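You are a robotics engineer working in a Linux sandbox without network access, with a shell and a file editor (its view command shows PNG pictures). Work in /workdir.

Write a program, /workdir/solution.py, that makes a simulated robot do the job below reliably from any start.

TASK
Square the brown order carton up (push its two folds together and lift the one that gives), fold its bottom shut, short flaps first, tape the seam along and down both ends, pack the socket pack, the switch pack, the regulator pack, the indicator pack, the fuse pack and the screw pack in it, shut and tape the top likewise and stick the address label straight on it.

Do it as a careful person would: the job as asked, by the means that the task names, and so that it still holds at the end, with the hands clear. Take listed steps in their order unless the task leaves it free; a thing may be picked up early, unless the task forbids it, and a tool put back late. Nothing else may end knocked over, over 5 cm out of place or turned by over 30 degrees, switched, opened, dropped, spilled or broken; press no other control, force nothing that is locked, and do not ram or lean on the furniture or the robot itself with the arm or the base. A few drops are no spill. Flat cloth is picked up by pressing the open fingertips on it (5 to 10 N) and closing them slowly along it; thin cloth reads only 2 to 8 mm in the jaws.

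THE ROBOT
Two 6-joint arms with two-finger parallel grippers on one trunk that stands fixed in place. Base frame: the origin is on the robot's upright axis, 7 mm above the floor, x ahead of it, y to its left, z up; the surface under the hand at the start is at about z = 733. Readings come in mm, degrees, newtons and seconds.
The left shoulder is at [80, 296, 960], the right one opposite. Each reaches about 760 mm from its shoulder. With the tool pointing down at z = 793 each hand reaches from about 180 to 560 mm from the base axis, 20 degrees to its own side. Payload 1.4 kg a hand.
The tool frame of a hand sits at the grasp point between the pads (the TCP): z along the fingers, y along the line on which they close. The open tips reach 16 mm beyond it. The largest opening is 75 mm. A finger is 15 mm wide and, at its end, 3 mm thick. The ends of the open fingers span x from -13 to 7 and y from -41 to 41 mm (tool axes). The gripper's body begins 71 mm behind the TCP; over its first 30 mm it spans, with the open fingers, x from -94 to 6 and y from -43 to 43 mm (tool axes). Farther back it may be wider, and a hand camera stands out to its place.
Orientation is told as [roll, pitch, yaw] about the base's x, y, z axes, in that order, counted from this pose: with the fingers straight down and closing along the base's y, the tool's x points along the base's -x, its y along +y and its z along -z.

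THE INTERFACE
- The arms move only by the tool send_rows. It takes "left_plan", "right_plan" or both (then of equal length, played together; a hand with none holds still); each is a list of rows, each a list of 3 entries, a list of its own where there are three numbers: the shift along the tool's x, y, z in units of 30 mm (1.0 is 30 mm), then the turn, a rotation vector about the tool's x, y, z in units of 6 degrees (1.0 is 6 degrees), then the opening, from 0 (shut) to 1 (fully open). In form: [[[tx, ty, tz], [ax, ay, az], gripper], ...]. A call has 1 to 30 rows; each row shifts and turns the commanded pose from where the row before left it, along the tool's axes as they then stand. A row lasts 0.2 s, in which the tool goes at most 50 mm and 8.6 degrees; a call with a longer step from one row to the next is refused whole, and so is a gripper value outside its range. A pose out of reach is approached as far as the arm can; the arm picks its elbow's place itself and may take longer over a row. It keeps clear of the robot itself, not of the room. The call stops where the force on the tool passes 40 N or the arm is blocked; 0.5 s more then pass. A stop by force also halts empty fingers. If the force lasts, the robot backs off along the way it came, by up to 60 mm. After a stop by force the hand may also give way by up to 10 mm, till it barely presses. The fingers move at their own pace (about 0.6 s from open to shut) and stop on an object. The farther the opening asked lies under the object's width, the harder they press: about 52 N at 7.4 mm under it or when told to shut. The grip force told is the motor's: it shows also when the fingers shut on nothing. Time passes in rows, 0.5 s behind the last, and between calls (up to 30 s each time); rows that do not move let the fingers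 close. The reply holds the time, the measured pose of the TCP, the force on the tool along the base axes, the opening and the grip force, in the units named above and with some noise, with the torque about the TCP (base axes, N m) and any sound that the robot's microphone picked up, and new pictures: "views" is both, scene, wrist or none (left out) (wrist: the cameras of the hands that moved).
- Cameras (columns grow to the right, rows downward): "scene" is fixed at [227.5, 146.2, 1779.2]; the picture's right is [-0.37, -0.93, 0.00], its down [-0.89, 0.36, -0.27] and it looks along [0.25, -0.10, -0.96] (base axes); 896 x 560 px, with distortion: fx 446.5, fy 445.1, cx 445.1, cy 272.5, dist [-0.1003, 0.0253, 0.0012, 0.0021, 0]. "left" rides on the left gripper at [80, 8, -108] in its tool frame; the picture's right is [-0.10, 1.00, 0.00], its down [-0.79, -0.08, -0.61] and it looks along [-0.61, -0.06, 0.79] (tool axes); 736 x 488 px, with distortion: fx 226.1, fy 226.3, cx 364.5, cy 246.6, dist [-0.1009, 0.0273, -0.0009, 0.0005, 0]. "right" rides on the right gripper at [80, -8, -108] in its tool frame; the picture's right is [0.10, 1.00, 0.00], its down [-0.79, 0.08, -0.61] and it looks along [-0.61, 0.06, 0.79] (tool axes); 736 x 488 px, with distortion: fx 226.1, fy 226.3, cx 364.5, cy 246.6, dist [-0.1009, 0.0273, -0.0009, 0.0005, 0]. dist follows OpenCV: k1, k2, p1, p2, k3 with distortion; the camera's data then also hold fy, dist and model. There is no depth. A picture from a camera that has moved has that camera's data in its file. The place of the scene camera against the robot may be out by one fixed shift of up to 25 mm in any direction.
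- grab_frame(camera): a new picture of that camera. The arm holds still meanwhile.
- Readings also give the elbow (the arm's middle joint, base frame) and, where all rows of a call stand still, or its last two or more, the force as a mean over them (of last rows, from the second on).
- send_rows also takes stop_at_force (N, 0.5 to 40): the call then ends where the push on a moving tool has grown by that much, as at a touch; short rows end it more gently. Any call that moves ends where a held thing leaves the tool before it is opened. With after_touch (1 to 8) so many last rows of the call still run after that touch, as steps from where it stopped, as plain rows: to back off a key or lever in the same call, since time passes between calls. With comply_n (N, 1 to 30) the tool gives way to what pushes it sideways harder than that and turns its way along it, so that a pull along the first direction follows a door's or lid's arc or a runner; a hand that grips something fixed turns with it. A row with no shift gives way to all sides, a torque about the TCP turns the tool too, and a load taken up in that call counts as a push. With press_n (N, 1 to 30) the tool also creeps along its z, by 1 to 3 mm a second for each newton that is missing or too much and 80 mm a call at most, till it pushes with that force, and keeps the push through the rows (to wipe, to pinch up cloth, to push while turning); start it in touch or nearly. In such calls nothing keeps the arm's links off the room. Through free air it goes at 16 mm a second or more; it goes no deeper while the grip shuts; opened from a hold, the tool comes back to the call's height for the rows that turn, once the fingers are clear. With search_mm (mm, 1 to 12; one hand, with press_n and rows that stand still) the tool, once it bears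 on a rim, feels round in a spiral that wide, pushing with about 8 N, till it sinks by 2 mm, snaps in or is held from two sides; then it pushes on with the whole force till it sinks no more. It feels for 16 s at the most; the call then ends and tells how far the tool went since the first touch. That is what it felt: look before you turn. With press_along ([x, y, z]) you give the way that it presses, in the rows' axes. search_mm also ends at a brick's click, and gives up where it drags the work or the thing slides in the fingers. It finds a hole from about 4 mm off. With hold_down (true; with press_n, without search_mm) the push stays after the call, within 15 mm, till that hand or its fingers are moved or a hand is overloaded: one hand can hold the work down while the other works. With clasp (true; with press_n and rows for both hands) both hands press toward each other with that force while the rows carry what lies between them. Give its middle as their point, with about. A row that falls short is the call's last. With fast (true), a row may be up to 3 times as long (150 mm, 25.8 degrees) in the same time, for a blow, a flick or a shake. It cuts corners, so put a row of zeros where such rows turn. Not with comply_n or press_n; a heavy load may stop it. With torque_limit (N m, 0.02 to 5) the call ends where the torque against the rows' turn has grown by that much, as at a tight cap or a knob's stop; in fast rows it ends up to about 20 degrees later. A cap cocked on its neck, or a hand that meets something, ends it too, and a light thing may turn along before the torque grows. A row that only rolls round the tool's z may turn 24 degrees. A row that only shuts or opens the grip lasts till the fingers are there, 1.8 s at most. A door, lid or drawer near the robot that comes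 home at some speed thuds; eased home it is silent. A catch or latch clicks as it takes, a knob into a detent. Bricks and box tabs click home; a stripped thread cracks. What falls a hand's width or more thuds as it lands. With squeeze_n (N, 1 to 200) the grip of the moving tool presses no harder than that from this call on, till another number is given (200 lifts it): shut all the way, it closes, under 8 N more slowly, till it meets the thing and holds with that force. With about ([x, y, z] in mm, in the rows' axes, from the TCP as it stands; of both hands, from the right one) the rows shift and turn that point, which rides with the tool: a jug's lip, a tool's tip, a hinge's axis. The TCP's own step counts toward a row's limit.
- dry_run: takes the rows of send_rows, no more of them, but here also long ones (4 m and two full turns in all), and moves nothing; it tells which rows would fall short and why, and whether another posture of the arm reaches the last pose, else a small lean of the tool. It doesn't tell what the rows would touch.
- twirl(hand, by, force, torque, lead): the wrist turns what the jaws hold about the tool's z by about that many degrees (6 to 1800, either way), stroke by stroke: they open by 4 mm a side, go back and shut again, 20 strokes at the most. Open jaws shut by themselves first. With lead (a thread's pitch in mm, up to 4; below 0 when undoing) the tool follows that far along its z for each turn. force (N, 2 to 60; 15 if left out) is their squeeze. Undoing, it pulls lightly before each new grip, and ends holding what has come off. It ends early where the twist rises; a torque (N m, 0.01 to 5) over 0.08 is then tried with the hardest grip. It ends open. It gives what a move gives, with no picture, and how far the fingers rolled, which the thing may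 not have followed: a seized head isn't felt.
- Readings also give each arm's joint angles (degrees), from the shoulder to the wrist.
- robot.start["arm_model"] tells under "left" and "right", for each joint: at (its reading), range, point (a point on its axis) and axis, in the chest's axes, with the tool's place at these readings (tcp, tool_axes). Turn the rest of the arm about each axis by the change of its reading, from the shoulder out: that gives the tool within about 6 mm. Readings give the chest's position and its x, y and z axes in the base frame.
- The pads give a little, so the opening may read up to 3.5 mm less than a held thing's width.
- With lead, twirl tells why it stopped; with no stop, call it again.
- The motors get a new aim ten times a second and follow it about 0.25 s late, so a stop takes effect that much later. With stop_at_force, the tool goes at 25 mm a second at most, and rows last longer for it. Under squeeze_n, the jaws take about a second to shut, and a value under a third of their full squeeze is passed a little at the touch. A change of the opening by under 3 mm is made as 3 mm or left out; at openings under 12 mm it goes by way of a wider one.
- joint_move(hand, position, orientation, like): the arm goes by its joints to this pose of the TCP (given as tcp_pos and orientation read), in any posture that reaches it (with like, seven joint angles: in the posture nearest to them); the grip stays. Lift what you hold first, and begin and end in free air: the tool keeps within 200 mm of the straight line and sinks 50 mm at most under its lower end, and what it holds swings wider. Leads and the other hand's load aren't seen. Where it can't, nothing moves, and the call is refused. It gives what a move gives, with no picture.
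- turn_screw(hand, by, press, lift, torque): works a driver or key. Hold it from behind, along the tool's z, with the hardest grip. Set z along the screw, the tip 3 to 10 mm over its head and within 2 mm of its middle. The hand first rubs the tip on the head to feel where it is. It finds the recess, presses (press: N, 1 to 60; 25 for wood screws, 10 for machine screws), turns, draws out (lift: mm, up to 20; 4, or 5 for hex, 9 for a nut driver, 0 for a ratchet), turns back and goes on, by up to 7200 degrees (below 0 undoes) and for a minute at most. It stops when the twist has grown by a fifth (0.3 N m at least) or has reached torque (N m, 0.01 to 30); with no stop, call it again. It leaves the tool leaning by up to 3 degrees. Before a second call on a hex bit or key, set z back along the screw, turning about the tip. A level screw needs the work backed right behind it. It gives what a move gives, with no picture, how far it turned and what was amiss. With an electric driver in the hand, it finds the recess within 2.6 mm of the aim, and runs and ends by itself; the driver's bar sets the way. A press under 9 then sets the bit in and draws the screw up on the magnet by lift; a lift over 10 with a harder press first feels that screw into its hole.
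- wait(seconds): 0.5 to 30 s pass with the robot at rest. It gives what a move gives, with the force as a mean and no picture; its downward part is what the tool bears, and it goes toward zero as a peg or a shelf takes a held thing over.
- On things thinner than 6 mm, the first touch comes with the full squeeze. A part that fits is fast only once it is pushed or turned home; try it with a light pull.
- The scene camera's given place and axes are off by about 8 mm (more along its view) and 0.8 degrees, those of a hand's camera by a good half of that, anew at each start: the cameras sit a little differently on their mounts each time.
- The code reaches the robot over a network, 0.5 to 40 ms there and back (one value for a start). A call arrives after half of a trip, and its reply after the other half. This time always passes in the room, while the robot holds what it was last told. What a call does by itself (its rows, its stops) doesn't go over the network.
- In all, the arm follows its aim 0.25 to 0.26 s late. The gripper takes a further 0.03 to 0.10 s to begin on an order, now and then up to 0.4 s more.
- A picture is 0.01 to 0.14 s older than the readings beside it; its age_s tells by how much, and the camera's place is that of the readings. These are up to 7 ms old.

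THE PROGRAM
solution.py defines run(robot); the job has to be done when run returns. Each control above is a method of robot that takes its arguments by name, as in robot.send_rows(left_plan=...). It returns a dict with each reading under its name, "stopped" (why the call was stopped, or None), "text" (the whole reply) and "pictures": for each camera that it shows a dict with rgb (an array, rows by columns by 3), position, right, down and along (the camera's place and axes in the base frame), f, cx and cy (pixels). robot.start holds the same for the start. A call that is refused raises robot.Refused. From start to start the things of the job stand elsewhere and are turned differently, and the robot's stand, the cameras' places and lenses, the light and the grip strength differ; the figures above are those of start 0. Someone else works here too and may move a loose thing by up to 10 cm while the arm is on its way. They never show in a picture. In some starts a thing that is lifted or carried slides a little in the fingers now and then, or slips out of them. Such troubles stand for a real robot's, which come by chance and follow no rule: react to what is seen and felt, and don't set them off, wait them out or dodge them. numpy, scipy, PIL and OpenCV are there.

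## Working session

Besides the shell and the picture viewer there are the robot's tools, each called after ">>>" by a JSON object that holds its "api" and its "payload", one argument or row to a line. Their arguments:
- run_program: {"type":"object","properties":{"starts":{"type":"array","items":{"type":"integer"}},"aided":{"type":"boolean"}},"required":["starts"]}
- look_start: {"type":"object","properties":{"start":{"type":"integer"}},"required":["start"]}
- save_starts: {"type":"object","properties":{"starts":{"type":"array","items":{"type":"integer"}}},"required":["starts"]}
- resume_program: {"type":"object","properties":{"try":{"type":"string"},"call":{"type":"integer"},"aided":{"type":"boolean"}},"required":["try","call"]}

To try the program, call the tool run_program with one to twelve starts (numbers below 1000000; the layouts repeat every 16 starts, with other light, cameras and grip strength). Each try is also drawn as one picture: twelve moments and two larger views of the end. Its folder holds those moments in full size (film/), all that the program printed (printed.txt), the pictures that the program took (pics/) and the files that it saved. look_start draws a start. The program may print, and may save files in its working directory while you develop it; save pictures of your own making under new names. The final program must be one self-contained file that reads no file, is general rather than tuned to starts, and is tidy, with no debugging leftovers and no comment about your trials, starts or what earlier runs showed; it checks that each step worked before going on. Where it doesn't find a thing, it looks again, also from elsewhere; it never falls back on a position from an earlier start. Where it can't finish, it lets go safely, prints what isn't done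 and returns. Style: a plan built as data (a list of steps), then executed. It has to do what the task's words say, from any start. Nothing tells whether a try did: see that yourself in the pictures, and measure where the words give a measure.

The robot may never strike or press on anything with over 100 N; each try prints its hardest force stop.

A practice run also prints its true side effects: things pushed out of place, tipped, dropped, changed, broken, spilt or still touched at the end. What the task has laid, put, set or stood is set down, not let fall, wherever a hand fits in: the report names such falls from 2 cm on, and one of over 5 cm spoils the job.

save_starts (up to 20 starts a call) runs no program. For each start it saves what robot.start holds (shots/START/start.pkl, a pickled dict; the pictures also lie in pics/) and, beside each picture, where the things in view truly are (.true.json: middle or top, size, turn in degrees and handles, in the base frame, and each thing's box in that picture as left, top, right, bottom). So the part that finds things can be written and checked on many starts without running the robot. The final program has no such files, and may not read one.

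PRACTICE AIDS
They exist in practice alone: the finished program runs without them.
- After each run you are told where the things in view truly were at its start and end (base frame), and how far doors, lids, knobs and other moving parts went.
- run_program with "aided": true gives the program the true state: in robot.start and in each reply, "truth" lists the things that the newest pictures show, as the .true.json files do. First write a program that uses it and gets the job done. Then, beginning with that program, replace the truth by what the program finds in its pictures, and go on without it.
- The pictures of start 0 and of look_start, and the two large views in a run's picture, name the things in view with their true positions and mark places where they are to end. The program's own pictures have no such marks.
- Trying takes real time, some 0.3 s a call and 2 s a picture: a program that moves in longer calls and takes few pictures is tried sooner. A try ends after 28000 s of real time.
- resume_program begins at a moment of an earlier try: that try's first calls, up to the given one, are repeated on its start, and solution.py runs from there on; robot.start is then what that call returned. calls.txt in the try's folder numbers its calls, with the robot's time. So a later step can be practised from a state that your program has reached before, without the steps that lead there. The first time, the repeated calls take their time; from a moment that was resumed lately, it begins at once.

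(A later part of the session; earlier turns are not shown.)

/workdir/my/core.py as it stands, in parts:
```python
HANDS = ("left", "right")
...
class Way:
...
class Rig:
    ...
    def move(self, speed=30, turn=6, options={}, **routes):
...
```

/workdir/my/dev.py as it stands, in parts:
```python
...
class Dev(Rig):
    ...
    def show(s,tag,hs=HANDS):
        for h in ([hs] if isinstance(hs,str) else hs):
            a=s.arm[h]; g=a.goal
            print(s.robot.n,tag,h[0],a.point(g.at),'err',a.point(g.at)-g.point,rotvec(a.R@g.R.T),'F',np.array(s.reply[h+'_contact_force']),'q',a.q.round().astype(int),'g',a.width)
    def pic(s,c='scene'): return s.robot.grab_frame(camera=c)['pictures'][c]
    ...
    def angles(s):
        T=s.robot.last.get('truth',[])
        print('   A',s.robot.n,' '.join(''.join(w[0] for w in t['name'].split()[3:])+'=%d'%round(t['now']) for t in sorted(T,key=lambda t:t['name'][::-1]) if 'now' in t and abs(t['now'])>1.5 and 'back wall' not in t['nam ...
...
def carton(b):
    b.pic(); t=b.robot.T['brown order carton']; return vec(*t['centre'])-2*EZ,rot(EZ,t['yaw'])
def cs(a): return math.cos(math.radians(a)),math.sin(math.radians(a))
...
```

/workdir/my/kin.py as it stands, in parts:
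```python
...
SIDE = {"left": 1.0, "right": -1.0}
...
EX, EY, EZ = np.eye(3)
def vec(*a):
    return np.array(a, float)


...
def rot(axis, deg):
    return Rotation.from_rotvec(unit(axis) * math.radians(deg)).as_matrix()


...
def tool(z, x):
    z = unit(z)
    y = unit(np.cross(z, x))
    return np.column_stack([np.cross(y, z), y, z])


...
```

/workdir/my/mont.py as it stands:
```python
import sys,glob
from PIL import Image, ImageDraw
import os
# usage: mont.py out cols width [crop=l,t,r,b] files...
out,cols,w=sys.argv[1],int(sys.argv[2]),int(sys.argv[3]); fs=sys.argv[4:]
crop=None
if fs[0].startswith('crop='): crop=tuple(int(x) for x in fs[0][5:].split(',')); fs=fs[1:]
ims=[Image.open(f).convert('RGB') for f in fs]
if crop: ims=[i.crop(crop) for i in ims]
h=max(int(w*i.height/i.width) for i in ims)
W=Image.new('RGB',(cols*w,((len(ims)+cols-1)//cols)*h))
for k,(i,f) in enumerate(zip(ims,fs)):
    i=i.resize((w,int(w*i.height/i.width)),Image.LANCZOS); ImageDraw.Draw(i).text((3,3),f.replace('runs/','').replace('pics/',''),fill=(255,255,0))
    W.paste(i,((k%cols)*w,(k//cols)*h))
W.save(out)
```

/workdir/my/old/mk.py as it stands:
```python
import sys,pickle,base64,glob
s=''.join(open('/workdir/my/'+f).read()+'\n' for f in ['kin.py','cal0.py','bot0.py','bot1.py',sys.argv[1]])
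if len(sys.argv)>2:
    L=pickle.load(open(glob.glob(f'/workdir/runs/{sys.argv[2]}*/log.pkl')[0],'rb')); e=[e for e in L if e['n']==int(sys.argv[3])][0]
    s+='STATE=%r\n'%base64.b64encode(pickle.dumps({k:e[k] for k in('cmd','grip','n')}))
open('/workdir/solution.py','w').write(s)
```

```bash
cd /workdir/my; cat dev.py mk.py last.sh cal0.py; echo ------; cat e8.py; echo ------; cat e10.py; echo -----; cat e11.py
```

```text
import builtins, pickle, base64, cv2, time
np.set_printoptions(precision=1,suppress=True,linewidth=200)
_out=open('out.txt','w')
def print(*a): builtins.print(*a,file=_out,flush=True)
class Halt(Exception): pass
class Spy:
    abort=True
    def __init__(s,robot): s.robot=robot; s.n=0; s.log=[]; s.start=robot.start; s.Refused=robot.Refused; s.rig=None; s.T={}; s.last=robot.start
    def __getattr__(s,name):
        def call(**kw):
            r=getattr(s.robot,name)(**kw); s.n+=1; s.last=r
            extra=[l for l in r['text'].split('\n') if l and not l.startswith(('time','left_','right_','chest','truth','pictures','stops so far')) and 'joints allow' not in l and len(l)<400]
            if extra and name!='grab_frame': print('  >>',s.n,extra)
            for t in r.get('truth') or []: s.T[t['name']]=t
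            s.log.append(dict(n=s.n,r={k:v for k,v in r.items() if k!='text'},arms=s.rig and {h:{k:(dict(v.__dict__) if k=='goal' else v) for k,v in a.__dict__.items()} for h,a in s.rig.arm.items()}))
            if r['stopped'] and s.abort: raise Halt()
            return r
        return call
class Dev(Rig):
    def setcal(s,st):
        if STATE: return
        for h,a in s.arm.items():
            c=CAL[st,h]; a.offset,a.sag,a.base,a.mount=[np.array(c[k]) for k in('off','sag','base','mount')]; a.rest()
    def show(s,tag,hs=HANDS):
        for h in ([hs] if isinstance(hs,str) else hs):
            a=s.arm[h]; g=a.goal
            print(s.robot.n,tag,h[0],a.point(g.at),'err',a.point(g.at)-g.point,rotvec(a.R@g.R.T),'F',np.array(s.reply[h+'_contact_force']),'q',a.q.round().astype(int),'g',a.width)
    def pic(s,c='scene'): return s.robot.grab_frame(camera=c)['pictures'][c]
    def truth(s,*keys):
        for t in s.robot.last.get('truth',[]):
            if any(k in t['name'] for k in keys): print('   T',t['name'].replace('brown order carton','c'),*[f'{k} {t[k]}' for k in('centre','yaw','tilt','now','handles') if k in t and (k!='handles' or 'gun' in t['name'])])
    def angles(s):
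        T=s.robot.last.get('truth',[])
        print('   A',s.robot.n,' '.join(''.join(w[0] for w in t['name'].split()[3:])+'=%d'%round(t['now']) for t in sorted(T,key=lambda t:t['name'][::-1]) if 'now' in t and abs(t['now'])>1.5 and 'back wall' not in t['name']),[(t['centre'],t['yaw'],t['tilt']) for t in T if t['name']=='brown order carton'])
    def jway(s,h,q,**k): return Way(*s.arm[h].place(np.array(q,float)),**k)
STATE=None
def run(robot):
    spy=Spy(robot)
    if STATE:
        st=pickle.loads(base64.b64decode(STATE)); spy.n=st['n']
        if 'left_tcp_pos' not in spy.start: spy.start=st['reading']
    for t in robot.start.get('truth') or []: spy.T[t['name']]=t
    b=spy.rig=Dev(spy)
    if STATE:
        for h,a in b.arm.items():
            g=a.goal; a.__dict__.update(st['arms'][h]); g.__dict__.update(a.goal); a.goal=g
    try: main(b)
    except Halt: print('HALT')
    finally: pickle.dump(spy.log,open('log.pkl','wb'))

def carton(b):
    b.pic(); t=b.robot.T['brown order carton']; return vec(*t['centre'])-2*EZ,rot(EZ,t['yaw'])
def cs(a): return math.cos(math.radians(a)),math.sin(math.radians(a))
def autocal(b): b.setcal({489:10}.get(int(b.robot.T['brown order carton']['centre'][0]),2 if b.robot.T['brown order carton']['yaw']<-92 else 5))
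import sys,pickle,base64,glob
s=''.join(open('/workdir/my/'+f).read()+'\n' for f in ['kin.py','cal0.py','core.py','dev.py',sys.argv[1]])
if len(sys.argv)>2:
    L=pickle.load(open(glob.glob(f'/workdir/runs/{sys.argv[2]}*/log.pkl')[0],'rb')); n=int(sys.argv[3]); e=[e for e in L if e['n']==n][0]
    rd=[x['r'] for x in L if x['n']<=n and 'left_tcp_pos' in x['r']][-1]
    s+='STATE=%r\n'%base64.b64encode(pickle.dumps(dict(n=n,arms=e['arms'],reading={k:v for k,v in rd.items() if k not in('pictures','truth')})))
open('/workdir/solution.py','w').write(s)
#!/bin/bash
# usage: last.sh [cam] [cols] [width] [crop]
P=$(ls /workdir/runs | tail -1 | cut -d_ -f1)
for D in /workdir/runs/${P}_start${S:-*}; do echo $D; cut -c1-${W:-200} $D/out.txt | tail -${N:-60}; grep -A12 Traceback $D/printed.txt | tail -8; done
[ -n "$1" ] && python3 /workdir/my/mont.py /workdir/my/m.png ${2:-3} ${3:-600} $4 $(ls /workdir/runs/${P}_start${S:-*}/pics/*.png | grep -E "$1" | grep -v /000_)
exit 0
CAL={(10, 'left'): {'off': [-0.292, -0.258, 0.345, 0.144, -0.932, -0.797], 'mount': [2.765, 1.116, -0.505, 0.099, 0.104, 0.047], 'base': [5.149, -0.089, 2.777, 0.042, -0.526, 0.0], 'sag': [0.0, 0.054, 0.067, 0.54, 1.017, 0.0], 'dir': [-0.063, -0.061, -0.025, -0.008, -0.001, -0.096]}, (10, 'right'): {'off': [0.416, 0.54, 1.096, -4.568, 0.488, 3.252], 'mount': [-1.857, 8.084, 2.096, -0.219, -0.156, 0.047], 'base': [-14.506, -4.263, 3.174, -0.044, -1.175, 0.0], 'sag': [0.0, 0.044, -0.123, 0.677, 1.119, 0.0], 'dir': [-0.104, -0.028, -0.063, -0.023, -0.012, -0.157]}, (2, 'left'): {'off': [0.172, 1.598, 0.114, 1.488, 0.119, -1.279], 'mount': [2.178, 3.085, 3.339, 0.194, 0.074, 0.043], 'base': [7.597, -0.249, 5.757, 0.066, -0.875, -0.0], 'sag': [0.0, -0.032, -0.022, 0.941, 0.803, 0.0], 'dir': [-0.187, -0.03, 0.007, 0.016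, -0.099, -0.163]}, (2, 'right'): {'off': [0.159, 0.551, 0.152, -2.469, 0.106, -1.476], 'mount': [0.046, -0.587, -2.15, -0.132, -0.15, -0.056], 'base': [-7.044, -0.814, 2.169, -0.049, -0.614, 0.0], 'sag': [0.0, 0.025, 0.021, 0.432, 0.623, 0.0], 'dir': [-0.174, -0.039, -0.011, 0.042, -0.042, -0.085]}, (5, 'left'): {'off': [0.757, 0.95, -1.044, 2.28, 2.251, -1.2], 'mount': [-3.35, 1.04, 12.687, 0.07, -0.188, 0.044], 'base': [8.724, -2.127, 0.336, -0.154, -0.955, -0.0], 'sag': [0.0, 0.028, 0.13, 0.54, 0.972, 0.0], 'dir': [-0.15, -0.043, 0.011, -0.034, -0.061, -0.008]}, (5, 'right'): {'off': [-0.264, -2.298, 3.163, -8.05, -1.062, 0.708], 'mount': [5.197, 3.052, -3.847, 0.224, -0.218, -0.001], 'base': [-21.862, -4.699, 12.796, -0.529, 0.271, -0.0], 'sag': [0.0, 0.122, -0.12, 0.413, 2.098, 0.0], 'dir': [-0.135, -0.054, -0.055, -0.107, 0.044, 0.016]}}
------
def clasp_way(hand,M,C,f=0,gap=0,beta=38,up=28,t=24):
    s=SIDE[hand]; X,Y,Z=C.T; c,n=cs(t); e=Y*c-Z*n; cb,sb=cs(beta)
    return Way(M-s*(113.5+gap)*X+up*Z,tool(s*X*cb+e*sb,-e),(5,0,15),.8,s*f*X)
def main(b):
    autocal(b)
    b.swing(left=b.jway('left',[-10,0,90,60,90,0]),right=b.jway('right',[-10,0,90,60,90,0]))
    th=lambda:180-b.robot.T['brown order carton back wall']['now']
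    O,C=carton(b); W=lambda *a:O+C@vec(*a); X,Y,Z=C.T
    E=(0,13,15); R=b.arm['right']
    L=lambda x,z,f=0,lean=36:Way(W(x,0,z),rot(Y,-lean)@tool(C@vec(0,.1,-1),-Y),TIP,0,f*X-EZ*(1+.1*f)*(z<3))
    Rr=lambda x,z,f=0,x0=-110,lean=20,out=.1:Way(W(x,0,z),rot(Y,lean)@tool(C@vec(0,out,-1),-Y),E,20/75,-f*unit(W(x,0,z)-W(x0,0,4)))
    b.swing(left=L(-125,80),right=Rr(272,80))
    b.move(20,left=L(-121,2),right=Rr(269,7))
    b.move(5,left=L(-119,2,5),right=Rr(262,7,5)); b.show('push'); b.pic(); O=O-X*5
    b.move(8,right=Rr(255,70,5)); b.angles()
    span=lambda:np.linalg.norm(b.arm['left'].point()-b.arm['right'].point(E))
    for f in range(9,28,3):
        b.move(5,left=L(-113,2,f),right=Rr(255,70,f)); print(f,round(span(),1),th())
        if span()<340: return
        if th()>10: break
    else: return
    for a,dx,lz in ((35,0,2),(55,0,2),(65,10,14),(80,40,14),(95,70,14)):
        c,s=cs(a); f=min(8,2/s)
        b.move(8,left=L(-115+dx+(lz-2)*c/s,lz,f),right=Rr(110+dx+150*c,150*s+2,f,dx-110,20+(a-35)*.5,.2)); b.angles()
    b.show(a); b.pic()
    M=W(dx,0,78.5); w=clasp_way('right',M,C); w=w.but(R=rot(Y,10)@w.R,shift=X*5)
    b.move(8,4,left=L(-115+dx,14,0),right=w.but(EZ*18)); b.angles()
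    b.move(8,4,right=[w,clasp_way('right',M,C)]); b.angles()
    b.move(left=[L(-135+dx,60,0),clasp_way('left',M,C,gap=20)]); b.angles()
    b.move(5,left=clasp_way('left',M,C)); b.angles(); b.pic()
    K=lambda M,a,f=6,gap=0:{h:clasp_way(h,M,rot(-X,a)@C,f,gap) for h in HANDS}
    b.move(**K(M,0)); b.angles(); b.show('clasp')
    b.move(10,**K(M+EZ*85,0)); b.angles(); b.pic()
    M=vec(430,10,M[2]); C=rot(EZ,-90); X=C[:,0]
    for a in(30,60,90): b.move(10,4,**K(M+EZ*85,a)); b.angles()
    b.show('turned'); b.pic()
    b.move(6,**K(M+EZ*48,90)); b.angles(); b.move(**K(M+EZ*48,90,0)); b.move(6,**K(M+EZ*48,90,0,30)); b.pic(); b.angles()
------
def clasp_way(hand,M,C,f=0,gap=0,beta=38,up=28,t=24):
    s=SIDE[hand]; X,Y,Z=C.T; c,n=cs(t); e=Y*c-Z*n; cb,sb=cs(beta)
    return Way(M-s*(113.5+gap)*X+up*Z,tool(s*X*cb+e*sb,-e),(5,0,15),.8,s*f*X)
def main(b):
    O,C=carton(b); O[2]=734; W=lambda *a:O+C@vec(*a); X,Y,Z=C.T
    R=b.arm['right']; L=b.arm['left']
    b.move(right=R.goal.but(force=-4*EZ-X),left=L.goal.but(force=NOTHING))
    b.move(10,left=[L.goal.but(-25*X+4*EZ),L.goal.but(-60*X+80*EZ),L.goal.but(-140*X+130*EZ)]); b.angles()
    A=lambda a,n:R.goal.but(point=W(110+150*cs(a)[0],0,150*cs(a)[1]+6),force=-n*EZ)
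    for a,n in((105,4),(115,3),(125,3),(135,2.5),(142,2.5),(125,1.5),(110,1),(95,0)):
        b.move(8,right=A(a,n)); b.angles()
    b.move(right=R.goal.but(EZ*50)); O,C=carton(b); b.angles(); X,Y,Z=C.T
    if abs(b.robot.T['brown order carton back wall']['now']-90)>12: return
    M=W(0,0,78.5)
    K=lambda M,a,f=6,gap=0:{h:clasp_way(h,M,rot(-X,a)@C,f,gap) for h in HANDS}
    b.move(**K(M+EZ*90,0,0,50)); b.move(**K(M,0,0,50)); b.move(8,**K(M,0,0,-2)); b.angles()
    b.move(**K(M,0)); b.angles(); b.show('clasp')
    b.move(10,**K(M+EZ*85,0)); b.angles(); b.pic()
    M=vec(430,10,M[2]); C=rot(EZ,-90); X=C[:,0]
    for a in(30,60,90): b.move(10,4,**K(M+EZ*85,a)); b.angles()
    b.show('turned'); b.pic()
    b.move(6,**K(M+EZ*48,90)); b.angles(); b.move(**K(M+EZ*48,90,0)); b.move(6,**K(M+EZ*48,90,0,30)); b.pic(); b.angles()
-----
def clasp_way(hand,M,C,f=0,gap=0,beta=38,up=28,t=24):
    s=SIDE[hand]; X,Y,Z=C.T; c,n=cs(t); e=Y*c-Z*n; cb,sb=cs(beta)
    return Way(M-s*(113.5+gap)*X+up*Z,tool(s*X*cb+e*sb,-e),(5,0,15),.8,s*f*X)
def main(b):
    C=rot(EZ,-87); X=C[:,0]; M=vec(498,35,734+78.5)
    K=lambda M,a,f=6,gap=0:{h:clasp_way(h,M,rot(-X,a)@C,f,gap) for h in HANDS}
    b.show('up')
    for a in(0,5,10,15,20,30):
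        b.move(10,4,**K(M+EZ*85-EX*a*2,a)); b.angles(); b.show(a)
        if b.robot.T['brown order carton']['centre'][2]<760: break
    b.pic('left'); b.pic('right')
```

View /workdir/start0/pics/000_scene.png

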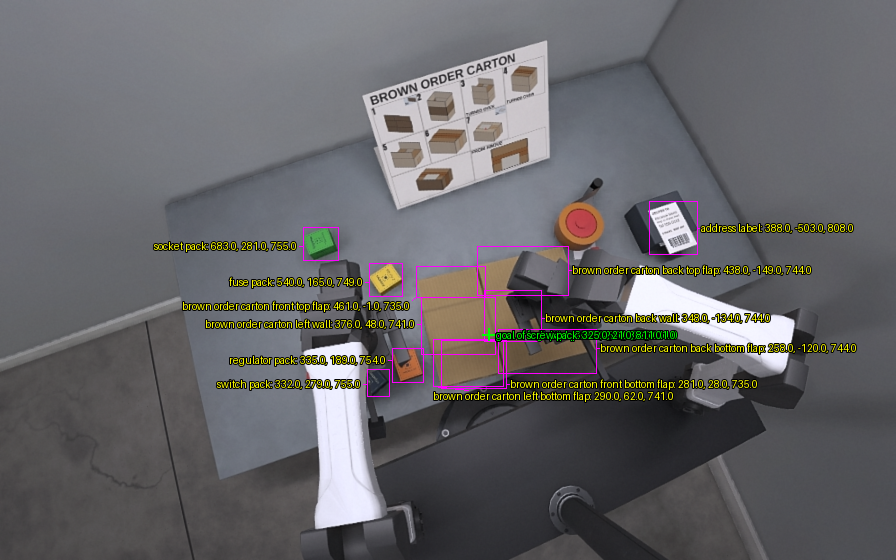

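```bash
cd /workdir; ls runs | tail -5; cat runs/020*/out.txt; cat runs/019*/out.txt | tail -22; ls runs/020*/ runs/020*/film runs/020*/pics; cat runs/020*/printed.txt | tail -20
```

```text
017_start10
017_start2
018_start10
019_start10
020_start10
35 up l [488.9 149.2 919.2] err [-3.2  0.9 -6.3] [0.  1.1 0.1] F [-0.9  4.1 -2.5] q [ -3  29 132 -47  39  91] g 59.6
35 up r [503.6 -79.4 921.6] err [-0.3 -1.1 -3.9] [-0.3  1.4 -0.5] F [ 1.2 -3.8 -2.5] q [  7  36 118 -37  41  90] g 59.4
   A 36 lw=90 rw=90 [([496.0, 36.0, 817.0], -87.0, 1)]
36 0 l [489.3 149.3 918.8] err [-2.8  1.  -6.7] [0.1 1.2 0.1] F [ 0.   4.1 -1.5] q [ -3  29 132 -47  39  91] g 59.6
36 0 r [503.6 -79.2 921.4] err [-0.3 -0.9 -4.1] [-0.3  1.4 -0.5] F [ 0.9 -5.  -1.5] q [  7  36 118 -37  41  90] g 59.4
   A 37 lw=71 rw=71 [([478.0, 35.0, 778.0], -86.0, 20)]
37 5 l [478.3 145.  920.9] err [-6.2 -3.5 -4.4] [ 0.2  0.6 -1.3] F [ 0.5  0.6 -1.1] q [ -2  26 132 -39  38  90] g 59.6
37 5 r [490.3 -71.2 925.6] err [-6.1  7.   0.2] [0.5 0.5 1.3] F [ 2.4 -1.3 -2.3] q [  8  34 118 -32  40  90] g 59.6
   A 38 lw=75 rw=75 [([475.0, 43.0, 768.0], -88.0, 17)]
38 10 l [468.7 137.7 929.8] err [ -8.2 -10.9   4.7] [-0.9 -1.3 -3.1] F [-0.8  0.7  0.2] q [ -2  24 131 -33  36  90] g 59.6
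38 10 r [474.6 -64.1 925.3] err [-14.1  14.    0.2] [1.1 0.7 3.3] F [ 0.6 -1.4 -1.1] q [  8  32 118 -26  39  91] g 59.6
   A 39 lw=81 rw=81 [([468.0, 67.0, 736.0], -93.0, 0)]
39 15 l [458.8 136.  926.2] err [-10.5 -12.8   1.7] [-1.4 -0.7 -3.4] F [-0.3 -0.4 -2.4] q [ -2  22 131 -26  36  90] g 59.6
39 15 r [465.2 -61.2 927. ] err [-16.   16.8   2.4] [1.4 0.6 4.1] F [ 1.8 -0.5 -2. ] q [  9  31 118 -19  38  91] g 59.6
   A 19 lw=94 [([492.0, 13.0, 736.0], -88.0, 0)]
   A 20 lw=106 [([492.0, 13.0, 736.0], -88.0, 0)]
   A 21 lw=116 [([492.0, 13.0, 736.0], -88.0, 0)]
   A 22 lw=127 [([492.0, 13.0, 736.0], -88.0, 0)]
   A 23 lw=135 [([495.0, 20.0, 736.0], -87.0, 0)]
   A 24 lw=135 [([501.0, 35.0, 736.0], -86.0, 0)]
   A 25 lw=122 [([498.0, 35.0, 736.0], -87.0, 0)]
   A 26 lw=105 [([498.0, 35.0, 736.0], -87.0, 0)]
   A 27 lw=90 [([499.0, 35.0, 736.0], -87.0, 0)]
   A 29 lw=84 [([498.0, 35.0, 736.0], -87.0, 0)]
   A 32 lw=87 [([500.0, 40.0, 736.0], -87.0, 0)]
   A 33 lw=90 [([499.0, 37.0, 736.0], -87.0, 0)]
33 clasp l [489.3 149.2 839.8] err [-2.8  0.9 -0.7] [-0.  -0.2  0.3] F [-0.1  4.9  1.8] q [ -3  48 131 -66  39  91] g 59.6
33 clasp r [504.8 -78.6 839. ] err [ 0.8 -0.2 -1.5] [-0.   0.3 -0.4] F [-0.1 -5.   1. ] q [  7  52 116 -53  41  90] g 59.6
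   A 34 lw=90 [([496.0, 36.0, 817.0], -87.0, 1)]
   A 36 lw=78 [([465.0, 56.0, 736.0], -92.0, 0)]
   A 37 lw=78 [([465.0, 56.0, 736.0], -92.0, 0)]
   A 38 lw=78 [([465.0, 56.0, 736.0], -92.0, 0)]
38 turned l [456.2 108.4 914. ] err [ -1.8 -15.1  16.5] [-3.6 -0.9 -0.3] F [-3.6 -0.5  2.7] q [ 2 49 78 76 35 91] g 59.6
38 turned r [453.5 -88.  906.1] err [-4.5 15.5  8.6] [ 2.3 -0.2  1. ] F [-4.4  0.3  1. ] q [ 5 53 70 81 33 92] g 59.6
   A 40 lw=75 [([465.0, 56.0, 739.0], -92.0, 3)]
   A 43 lw=90 [([465.0, 56.0, 740.0], -92.0, 4)]
runs/020_start10/:
calls.txt
film
film.png
log.pkl
out.txt
pics
printed.txt
solution.py

runs/020_start10/film:
00_21s.png
01_28s.png
02_28s.png
03_34s.png
04_34s.png
05_40s.png
06_40s.png
07_47s.png
08_47s.png
09_51s.png
10_51s.png
11_54s.png

runs/020_start10/pics:
045_scene.json
045_scene.png
050_left.json
050_left.png
051_right.json
051_right.png
```

View /workdir/my/m.png

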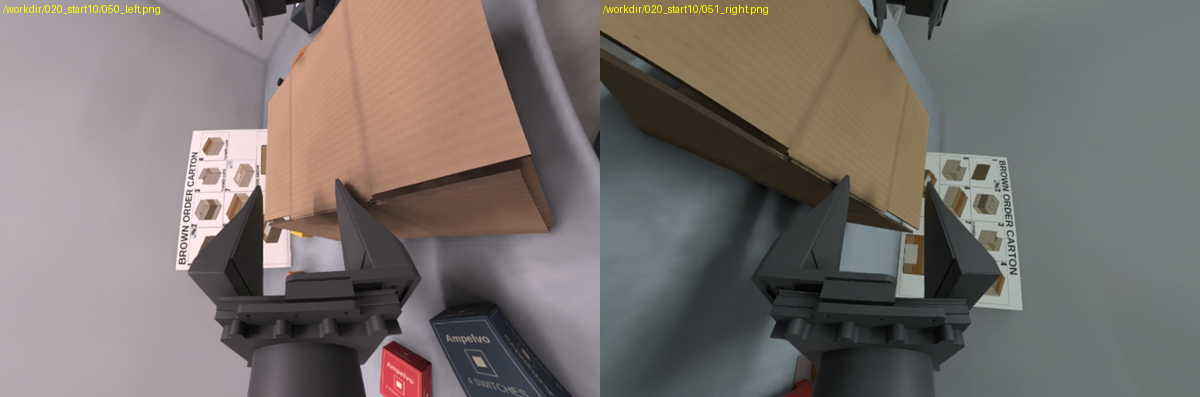

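View /workdir/my/board.png

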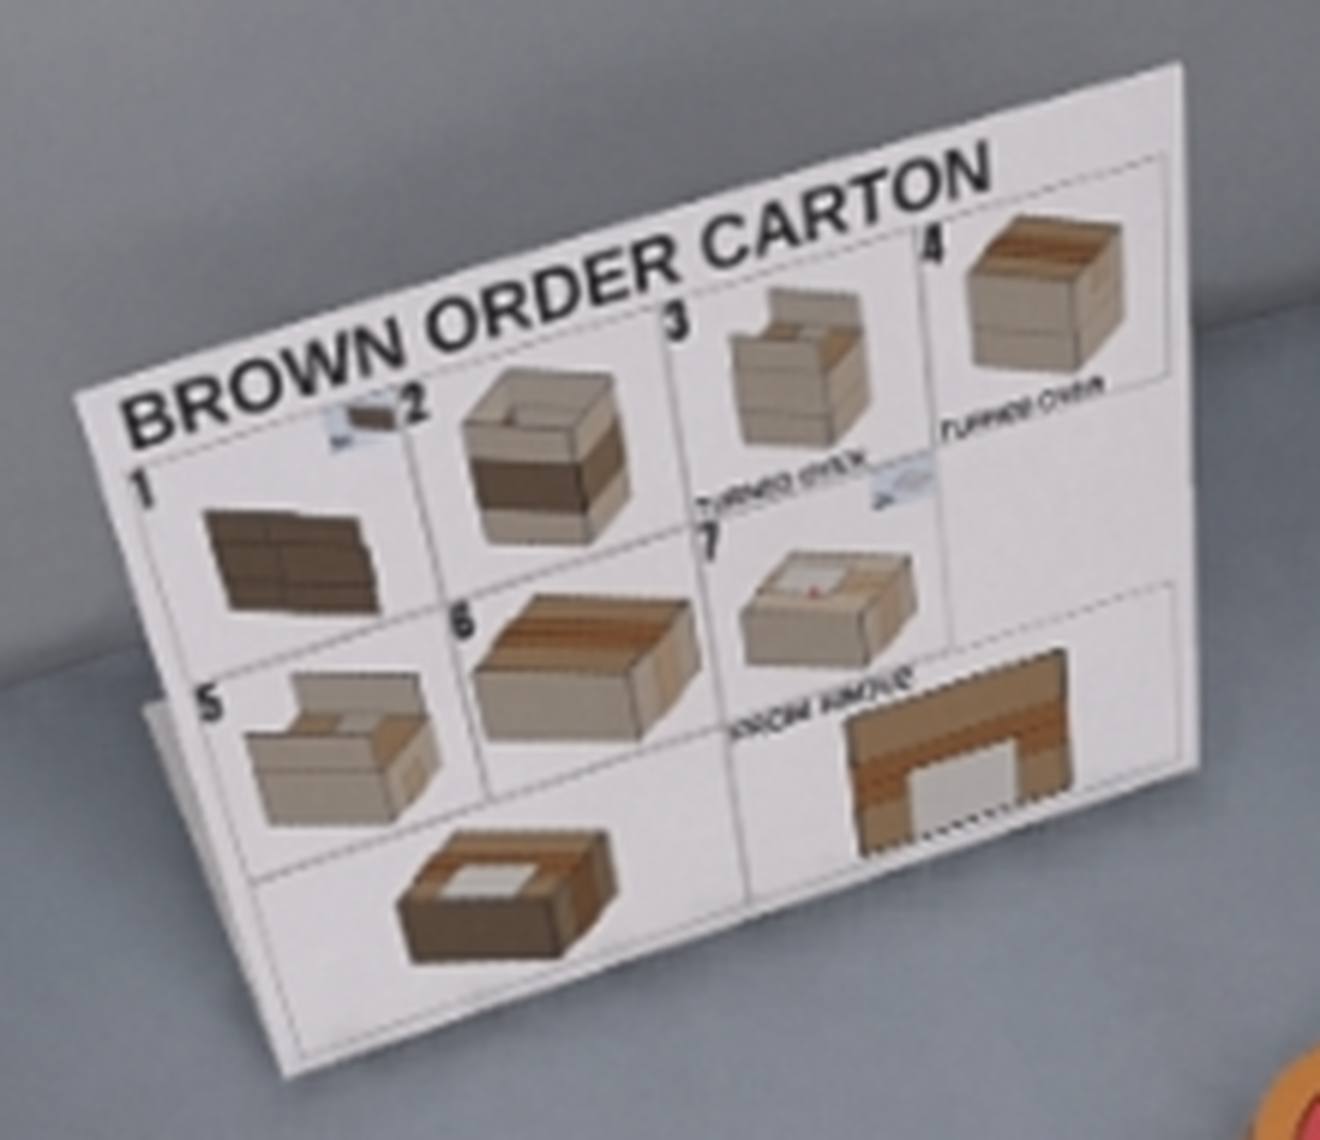

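```bash
cd /workdir/my; cat > e12.py <<'E'
def clasp_way(hand,M,C,f=0,gap=0,beta=38,up=28,t=24):
    s=SIDE[hand]; X,Y,Z=C.T; c,n=cs(t); e=Y*c-Z*n; cb,sb=cs(beta)
    return Way(M-s*(113.5+gap)*X+up*Z,tool(s*X*cb+e*sb,-e),(5,0,15),.8,s*f*X)
def main(b):
    O,C=carton(b); X=C[:,0]; M=O+78.5*EZ
    K=lambda M,a,f=10,gap=0:{h:clasp_way(h,M,rot(-X,a)@C,f,gap,up=15) for h in HANDS}
    b.move(**K(M+EZ*90,0,0,50)); b.move(**K(M,0,0,50)); b.move(8,**K(M,0,0,-2)); b.angles()
    b.move(**K(M,0)); b.angles(); b.show('clasp'); b.pic('left'); b.pic('right')
    b.move(10,**K(M+EZ*20,0)); b.angles()
    b.move(10,**K(M+EZ*20-EX*50,0)); b.angles(); M=M-EX*50
    b.move(10,**K(M+EZ*50,0)); b.angles()
    b.move(10,**K(M+EZ*85,0)); b.angles()
    for a in(5,15,30,60,90):
        b.move(10,4,**K(M+EZ*85,a)); b.angles()
        if b.robot.T['brown order carton']['centre'][2]<760: break
    b.show('end'); b.pic('left'); b.pic('right')
E
python3 mk.py e12.py 019 29
```

```text
(no output)
```

>>> {"api": "resume_program", "payload": {
  "try": "019_start10",
  "call": 29,
  "aided": true
}}

```text
start 10: the program ran to its end; ended at 57 s after 16 calls; force stops 0; side effects: do carton back is still touched; picture: runs/021_start10/film.png
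truly, at the start (base frame, mm): brown order carton middle [489.0, 69.0, 736.0], turned -88.0 degrees; socket pack middle [602.0, 272.0, 756.0], turned 158.0 degrees; brown order carton inside top [442.0, 67.0, 813.0], turned -88.0 degrees; switch pack middle [410.0, 289.0, 756.0], turned -162.0 degrees; regulator pack middle [705.0, 265.0, 755.0], turned -99.0 degrees; indicator pack middle [496.0, 355.0, 748.0], turned 168.0 degrees; fuse pack middle [696.0, 123.0, 750.0], turned -18.0 degrees; screw pack middle [704.0, 338.0, 749.0], turned 59.0 degrees; address label middle [525.0, -463.0, 810.0], turned -125.0 degrees; brown order carton back bottom flap middle [404.0, -84.0, 745.0], turned to 0.0 degrees (shut 90.0, open 0.0); brown order carton front bottom flap middle [397.0, 65.0, 736.0], turned to 0.0 degrees (shut 90.0, open 0.0); brown order carton right bottom flap middle [409.0, -119.0, 739.0], turned to -0.0 degrees (shut 90.0, open 0.0); brown order carton left bottom flap middle [400.0, 101.0, 743.0], turned to 0.0 degrees (shut 90.0, open 0.0); brown order carton back wall middle [495.0, -81.0, 745.0], turned to 178.0 degrees (shut 90.0, open 0.0); brown order carton left wall middle [487.0, 104.0, 743.0], turned to 2.0 degrees (shut 90.0, open 0.0); brown order carton back top flap middle [586.0, -77.0, 745.0], turned to 0.0 degrees (shut 90.0, open 0.0)
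truly, at the end (base frame, mm): brown order carton middle [422.0, 16.0, 736.0], turned -87.0 degrees; socket pack middle [602.0, 272.0, 756.0], turned 158.0 degrees; switch pack middle [408.0, 290.0, 756.0], turned -162.0 degrees; regulator pack middle [705.0, 265.0, 755.0], turned -99.0 degrees; indicator pack middle [496.0, 355.0, 748.0], turned 168.0 degrees; fuse pack middle [696.0, 123.0, 750.0], turned -18.0 degrees; screw pack middle [704.0, 338.0, 749.0], turned 59.0 degrees; address label middle [525.0, -463.0, 810.0], turned -125.0 degrees; brown order carton back wall middle [422.0, 10.0, 890.0], turned to 92.4 degrees (shut 90.0, open 0.0); brown order carton left wall middle [415.0, 125.0, 813.0], turned to 87.6 degrees (shut 90.0, open 0.0); brown order carton back top flap middle [513.0, 16.0, 890.0], turned to 0.2 degrees (shut 90.0, open 0.0); brown order carton right wall middle [428.0, -98.0, 813.0], turned to 87.6 degrees (shut 90.0, open 0.0); brown order carton left top flap middle [502.0, 130.0, 813.0], turned to -0.0 degrees (shut 90.0, open 0.0); brown order carton right top flap middle [516.0, -93.0, 813.0], turned to -0.0 degrees (shut 90.0, open 0.0); brown order carton back bottom flap middle [331.0, 5.0, 890.0], turned to 0.1 degrees (shut 90.0, open 0.0); brown order carton left bottom flap middle [328.0, 120.0, 813.0], turned to -0.0 degrees (shut 90.0, open 0.0)
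truly, parts that move: brown order carton back bottom flap turns from 90 (shut) to 0 (open) degrees: 0 at the start, 0 to 0.1 on the way, 0.1 at the end; brown order carton front bottom flap turns from 90 (shut) to 0 (open) degrees: 0 at the start, 0 to 0.1 on the way, 0.1 at the end; brown order carton right bottom flap turns from 90 (shut) to 0 (open) degrees: -0 at the start, -0 to -0 on the way, -0 at the end; brown order carton left bottom flap turns from 90 (shut) to 0 (open) degrees: 0 at the start, 0 to 0 on the way, -0 at the end; brown order carton back wall turns from 90 (shut) to 0 (open) degrees: 178 at the start, 45 to 178 on the way, 92.4 at the end; brown order carton left wall turns from 90 (shut) to 0 (open) degrees: 2 at the start, 2 to 135 on the way, 87.6 at the end; brown order carton back top flap turns from 90 (shut) to 0 (open) degrees: 0 at the start, 0 to 0.2 on the way, 0.2 at the end; brown order carton right wall turns from 90 (shut) to 0 (open) degrees: 94.8 at the start, 84 to 135 on the way, 87.6 at the end
```

```bash
cd /workdir/my; ./last.sh 'left|right' 2 600
```

```text
/workdir/runs/021_start10
   A 33 lw=88 rw=88 [([500.0, 39.0, 736.0], -86.0, 0)]
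   A 34 lw=89 rw=89 [([499.0, 37.0, 736.0], -86.0, 0)]
34 clasp l [487.7 148.2 826. ] err [-4.3 -0.1 -1.5] [ 0.1 -0.2 -0. ] F [-1.1  8.2  0.8] q [ -2  51 130 -68  38  91] g 59.6
34 clasp r [507.2 -78.7 828.4] err [ 3.3 -0.3  0.9] [ 0.2 -0.1 -0.8] F [ 1.8 -9.3 -1.3] q [  7  55 115 -55  41  90] g 59.6
   A 37 lw=90 rw=90 [([496.0, 36.0, 751.0], -87.0, 1)]
   A 38 lw=90 rw=90 [([446.0, 36.0, 753.0], -87.0, 1)]
   A 39 lw=90 rw=90 [([446.0, 36.0, 783.0], -87.0, 1)]
   A 40 lw=90 rw=90 [([447.0, 35.0, 817.0], -87.0, 1)]
   A 41 lw=93 rw=93 [([443.0, 36.0, 813.0], -86.0, 7)]
   A 42 lw=118 rw=118 [([432.0, 29.0, 784.0], -92.0, 26)]
   A 43 lw=88 rw=88 [([422.0, 16.0, 736.0], -87.0, 0)]
43 end l [436.4 128.5 918.5] err [-13.2 -20.2   8. ] [-2.8 -0.6 -4.7] F [-2.6  0.   0.4] q [ -1  21 128  -6  35  90] g 59.6
43 end r [444.5 -56.1 926.7] err [-16.9  21.8  16.2] [ 3.7 -0.6  5.4] F [-0.7 -0.4  0.1] q [ 10  29 115  -2  35  93] g 59.6
```

View /workdir/my/m.png

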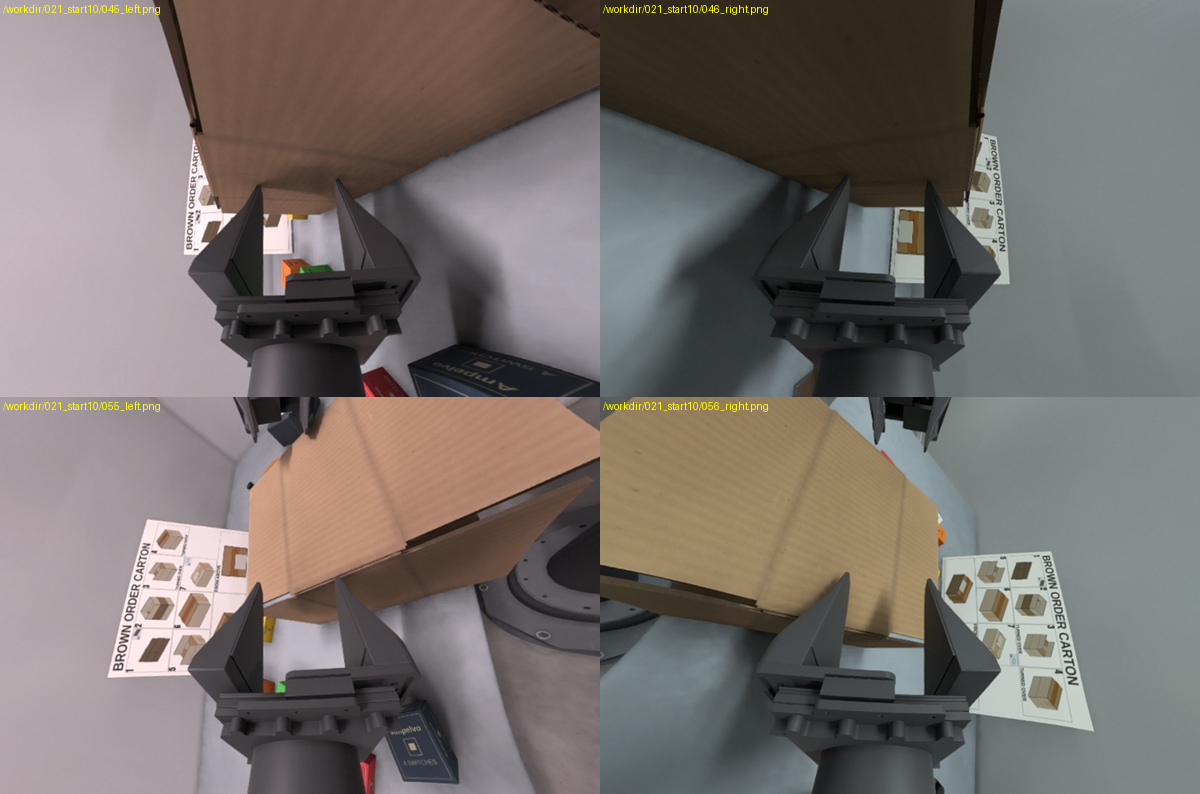

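```bash
cd /workdir/my; cat > e12.py <<'E'
def clasp_way(hand,M,C,f=0,gap=0,beta=38,up=28,t=24):
    s=SIDE[hand]; X,Y,Z=C.T; c,n=cs(t); e=Y*c-Z*n; cb,sb=cs(beta)
    return Way(M-s*(113.5+gap)*X+up*Z,tool(s*X*cb+e*sb,-e),(5,0,15),.8,s*f*X)
def main(b):
    C=rot(EZ,-87); X=C[:,0]; M=vec(448,35,734+78.5)
    K=lambda M,a,f=10,gap=0:{h:clasp_way(h,M,rot(-X,a)@C,f,gap,up=15) for h in HANDS}
    for z,a in((30,0),(30,4),(30,8),(30,0),(30,8),(30,0),(85,0),(85,0),(85,0),(85,0),(85,0),(85,0),(85,0),(85,0),(85,0),(85,2),(85,4),(85,6),(85,8),(85,10),(85,12),(85,14)):
        b.move(10,4,**K(M+EZ*z,a)); b.angles(); 
        if z>30 and a: b.show(a)
        if b.robot.T['brown order carton']['centre'][2]<740: break
E
python3 mk.py e12.py 021 38
```

```text
(no output)
```

>>> {"api": "resume_program", "payload": {
  "try": "021_start10",
  "call": 38,
  "aided": true
}}

```text
start 10: the program ran to its end; ended at 54 s after 3 calls; force stops 0; side effects: do carton right is still touched; do carton left is still touched; picture: runs/022_start10/film.png
truly, at the start (base frame, mm): brown order carton middle [489.0, 69.0, 736.0], turned -88.0 degrees; socket pack middle [602.0, 272.0, 756.0], turned 158.0 degrees; brown order carton inside top [442.0, 67.0, 813.0], turned -88.0 degrees; switch pack middle [410.0, 289.0, 756.0], turned -162.0 degrees; regulator pack middle [705.0, 265.0, 755.0], turned -99.0 degrees; indicator pack middle [496.0, 355.0, 748.0], turned 168.0 degrees; fuse pack middle [696.0, 123.0, 750.0], turned -18.0 degrees; screw pack middle [704.0, 338.0, 749.0], turned 59.0 degrees; address label middle [525.0, -463.0, 810.0], turned -125.0 degrees; brown order carton back bottom flap middle [404.0, -84.0, 745.0], turned to 0.0 degrees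 (shut 90.0, open 0.0); brown order carton front bottom flap middle [397.0, 65.0, 736.0], turned to 0.0 degrees (shut 90.0, open 0.0); brown order carton right bottom flap middle [409.0, -119.0, 739.0], turned to -0.0 degrees (shut 90.0, open 0.0); brown order carton left bottom flap middle [400.0, 101.0, 743.0], turned to 0.0 degrees (shut 90.0, open 0.0); brown order carton back wall middle [495.0, -81.0, 745.0], turned to 178.0 degrees (shut 90.0, open 0.0); brown order carton left wall middle [487.0, 104.0, 743.0], turned to 2.0 degrees (shut 90.0, open 0.0); brown order carton back top flap middle [586.0, -77.0, 745.0], turned to 0.0 degrees (shut 90.0, open 0.0)
truly, at the end (base frame, mm): brown order carton middle [450.0, 37.0, 736.0], turned -86.0 degrees; socket pack middle [602.0, 272.0, 756.0], turned 158.0 degrees; brown order carton inside top [403.0, 34.0, 813.0], turned -86.0 degrees; switch pack middle [408.0, 290.0, 756.0], turned -162.0 degrees; regulator pack middle [705.0, 265.0, 755.0], turned -99.0 degrees; indicator pack middle [496.0, 355.0, 748.0], turned 168.0 degrees; fuse pack middle [696.0, 123.0, 750.0], turned -18.0 degrees; screw pack middle [704.0, 338.0, 749.0], turned 59.0 degrees; address label middle [525.0, -463.0, 810.0], turned -125.0 degrees; brown order carton left wall middle [442.0, 148.0, 813.0], turned to 89.5 degrees (shut 90.0, open 0.0); brown order carton right wall middle [457.0, -75.0, 813.0], turned to 89.5 degrees (shut 90.0, open 0.0); brown order carton left bottom flap middle [355.0, 143.0, 813.0], turned to -0.0 degrees (shut 90.0, open 0.0); brown order carton right bottom flap middle [370.0, -81.0, 813.0], turned to -0.0 degrees (shut 90.0, open 0.0); brown order carton left top flap middle [529.0, 154.0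, 813.0], turned to -0.0 degrees (shut 90.0, open 0.0); brown order carton right top flap middle [544.0, -69.0, 813.0], turned to -0.0 degrees (shut 90.0, open 0.0); brown order carton back wall middle [450.0, 36.0, 890.0], turned to 90.5 degrees (shut 90.0, open 0.0)
truly, parts that move: brown order carton back bottom flap turns from 90 (shut) to 0 (open) degrees: 0 at the start, 0 to 0 on the way, 0 at the end; brown order carton front bottom flap turns from 90 (shut) to 0 (open) degrees: 0 at the start, 0 to 0 on the way, 0 at the end; brown order carton right bottom flap turns from 90 (shut) to 0 (open) degrees: -0 at the start, -0 to -0 on the way, -0 at the end; brown order carton left bottom flap turns from 90 (shut) to 0 (open) degrees: 0 at the start, 0 to 0 on the way, -0 at the end; brown order carton back wall turns from 90 (shut) to 0 (open) degrees: 178 at the start, 89.2 to 178 on the way, 90.5 at the end; brown order carton left wall turns from 90 (shut) to 0 (open) degrees: 2 at the start, 2 to 90.8 on the way, 89.5 at the end; brown order carton back top flap turns from 90 (shut) to 0 (open) degrees: 0 at the start, 0 to 0 on the way, -0 at the end; brown order carton right wall turns from 90 (shut) to 0 (open) degrees: 84.4 at the start, 84 to 90.8 on the way, 89.5 at the end
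```

```bash
cd /workdir/my; ./last.sh
```

```text
/workdir/runs/022_start10
   A 39 lw=90 rw=90 [([446.0, 36.0, 763.0], -87.0, 1)]
   A 40 lw=91 rw=91 [([443.0, 35.0, 763.0], -88.0, 5)]
   A 41 lw=90 rw=90 [([450.0, 37.0, 736.0], -86.0, 0)]
```

```bash
cd /workdir/runs; for r in 019 020 021 022; do echo $r; awk '$1>=32' ${r}_start10/calls.txt | cut -c1-110 | head -14; done
```

```text
019
32 47.0 s send_rows
33 48.1 s send_rows
34 50.6 s send_rows
35 50.6 s grab_frame
36 52.7 s send_rows
37 54.9 s send_rows
38 57.0 s send_rows
39 57.0 s grab_frame
40 59.0 s send_rows
41 59.9 s send_rows
42 61.6 s send_rows
43 61.6 s grab_frame
020
32 47.0 s send_rows
33 48.1 s send_rows
34 50.6 s send_rows
35 50.6 s grab_frame
36 51.3 s send_rows
37 52.5 s send_rows
38 53.5 s send_rows
39 54.4 s send_rows
40 54.4 s grab_frame
41 54.4 s grab_frame
021
32 45.0 s send_rows
33 47.0 s send_rows
34 48.3 s send_rows
35 48.3 s grab_frame
36 48.3 s grab_frame
37 49.4 s send_rows
38 51.2 s send_rows
39 52.5 s send_rows
40 53.8 s send_rows
41 54.7 s send_rows
42 55.9 s send_rows
43 57.3 s send_rows
44 57.3 s grab_frame
45 57.3 s grab_frame
022
32 45.0 s send_rows
33 47.0 s send_rows
34 48.3 s send_rows
35 48.3 s grab_frame
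36 48.3 s grab_frame
37 49.4 s send_rows
38 51.2 s send_rows
39 52.1 s send_rows
40 53.0 s send_rows
41 54.1 s send_rows
```

```bash
cd /workdir/my; cat > e12.py <<'E'
def clasp_way(hand,M,C,f=0,gap=0,beta=38,up=28,t=24):
    s=SIDE[hand]; X,Y,Z=C.T; c,n=cs(t); e=Y*c-Z*n; cb,sb=cs(beta)
    return Way(M-s*(113.5+gap)*X+up*Z,tool(s*X*cb+e*sb,-e),(5,0,15),.8,s*f*X)
def main(b):
    C=rot(EZ,-87); X=C[:,0]; M=vec(448,35,734+78.5)
    K=lambda M,a,f=10,gap=0:{h:clasp_way(h,M,rot(-X,a)@C,f,gap,up=15) for h in HANDS}
    b.move(10,4,**K(M+EZ*30,0)); b.angles()
    b.robot.wait(seconds=10); b.pic(); b.angles()
    for d in (40,0,40,0): b.move(10,4,**K(M+EZ*30+EX*d,0)); b.angles()
    for z,a in[(30,a) for a in range(1,11)]:
        if b.robot.T['brown order carton']['centre'][2]<740: break
        b.move(10,4,**K(M+EZ*z,a)); b.angles(); 
        if a>2: b.show(a)
    b.pic('left'); b.pic('right')
E
python3 mk.py e12.py 021 38
```

```text
(no output)
```

>>> {"api": "resume_program", "payload": {
  "try": "021_start10",
  "call": 38,
  "aided": true
}}

```text
start 10: the program ran to its end; ended at 73 s after 15 calls; force stops 0; side effects: do carton right is still touched; do carton left is still touched; picture: runs/023_start10/film.png
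truly, at the start (base frame, mm): brown order carton middle [489.0, 69.0, 736.0], turned -88.0 degrees; socket pack middle [602.0, 272.0, 756.0], turned 158.0 degrees; brown order carton inside top [442.0, 67.0, 813.0], turned -88.0 degrees; switch pack middle [410.0, 289.0, 756.0], turned -162.0 degrees; regulator pack middle [705.0, 265.0, 755.0], turned -99.0 degrees; indicator pack middle [496.0, 355.0, 748.0], turned 168.0 degrees; fuse pack middle [696.0, 123.0, 750.0], turned -18.0 degrees; screw pack middle [704.0, 338.0, 749.0], turned 59.0 degrees; address label middle [525.0, -463.0, 810.0], turned -125.0 degrees; brown order carton back bottom flap middle [404.0, -84.0, 745.0], turned to 0.0 degrees (shut 90.0, open 0.0); brown order carton front bottom flap middle [397.0, 65.0, 736.0], turned to 0.0 degrees (shut 90.0, open 0.0); brown order carton right bottom flap middle [409.0, -119.0, 739.0], turned to -0.0 degrees (shut 90.0, open 0.0); brown order carton left bottom flap middle [400.0, 101.0, 743.0], turned to 0.0 degrees (shut 90.0, open 0.0); brown order carton back wall middle [495.0, -81.0, 745.0], turned to 178.0 degrees (shut 90.0, open 0.0); brown order carton left wall middle [487.0, 104.0, 743.0], turned to 2.0 degrees (shut 90.0, open 0.0); brown order carton back top flap middle [586.0, -77.0, 745.0], turned to 0.0 degrees (shut 90.0, open 0.0)
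truly, at the end (base frame, mm): brown order carton middle [447.0, 36.0, 736.0], turned -87.0 degrees; socket pack middle [602.0, 272.0, 756.0], turned 158.0 degrees; brown order carton inside top [400.0, 34.0, 813.0], turned -87.0 degrees; switch pack middle [408.0, 290.0, 756.0], turned -162.0 degrees; regulator pack middle [705.0, 265.0, 755.0], turned -99.0 degrees; indicator pack middle [496.0, 355.0, 748.0], turned 168.0 degrees; fuse pack middle [696.0, 123.0, 750.0], turned -18.0 degrees; screw pack middle [704.0, 338.0, 749.0], turned 59.0 degrees; address label middle [525.0, -463.0, 810.0], turned -125.0 degrees; brown order carton left wall middle [441.0, 148.0, 813.0], turned to 90.0 degrees (shut 90.0, open 0.0); brown order carton right wall middle [453.0, -76.0, 813.0], turned to 90.0 degrees (shut 90.0, open 0.0); brown order carton left bottom flap middle [354.0, 143.0, 813.0], turned to -0.0 degrees (shut 90.0, open 0.0); brown order carton right top flap middle [540.0, -71.0, 813.0], turned to -0.0 degrees (shut 90.0, open 0.0); brown order carton left top flap middle [529.0, 152.0, 813.0], turned to -0.0 degrees (shut 90.0, open 0.0); brown order carton right bottom flap middle [366.0, -80.0, 813.0], turned to -0.0 degrees (shut 90.0, open 0.0); brown order carton back wall middle [447.0, 36.0, 890.0], turned to 90.0 degrees (shut 90.0, open 0.0)
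truly, parts that move: brown order carton back bottom flap turns from 90 (shut) to 0 (open) degrees: 0 at the start, 0 to 0.1 on the way, 0.1 at the end; brown order carton front bottom flap turns from 90 (shut) to 0 (open) degrees: 0 at the start, 0 to 0 on the way, 0 at the end; brown order carton right bottom flap turns from 90 (shut) to 0 (open) degrees: -0 at the start, -0 to -0 on the way, -0 at the end; brown order carton left bottom flap turns from 90 (shut) to 0 (open) degrees: 0 at the start, 0 to 0 on the way, -0 at the end; brown order carton back wall turns from 90 (shut) to 0 (open) degrees: 178 at the start, 88.5 to 178 on the way, 90 at the end; brown order carton left wall turns from 90 (shut) to 0 (open) degrees: 2 at the start, 2 to 91.5 on the way, 90 at the end; brown order carton back top flap turns from 90 (shut) to 0 (open) degrees: 0 at the start, 0 to 0 on the way, 0 at the end; brown order carton right wall turns from 90 (shut) to 0 (open) degrees: 90.4 at the start, 90 to 91.5 on the way, 90 at the end
```

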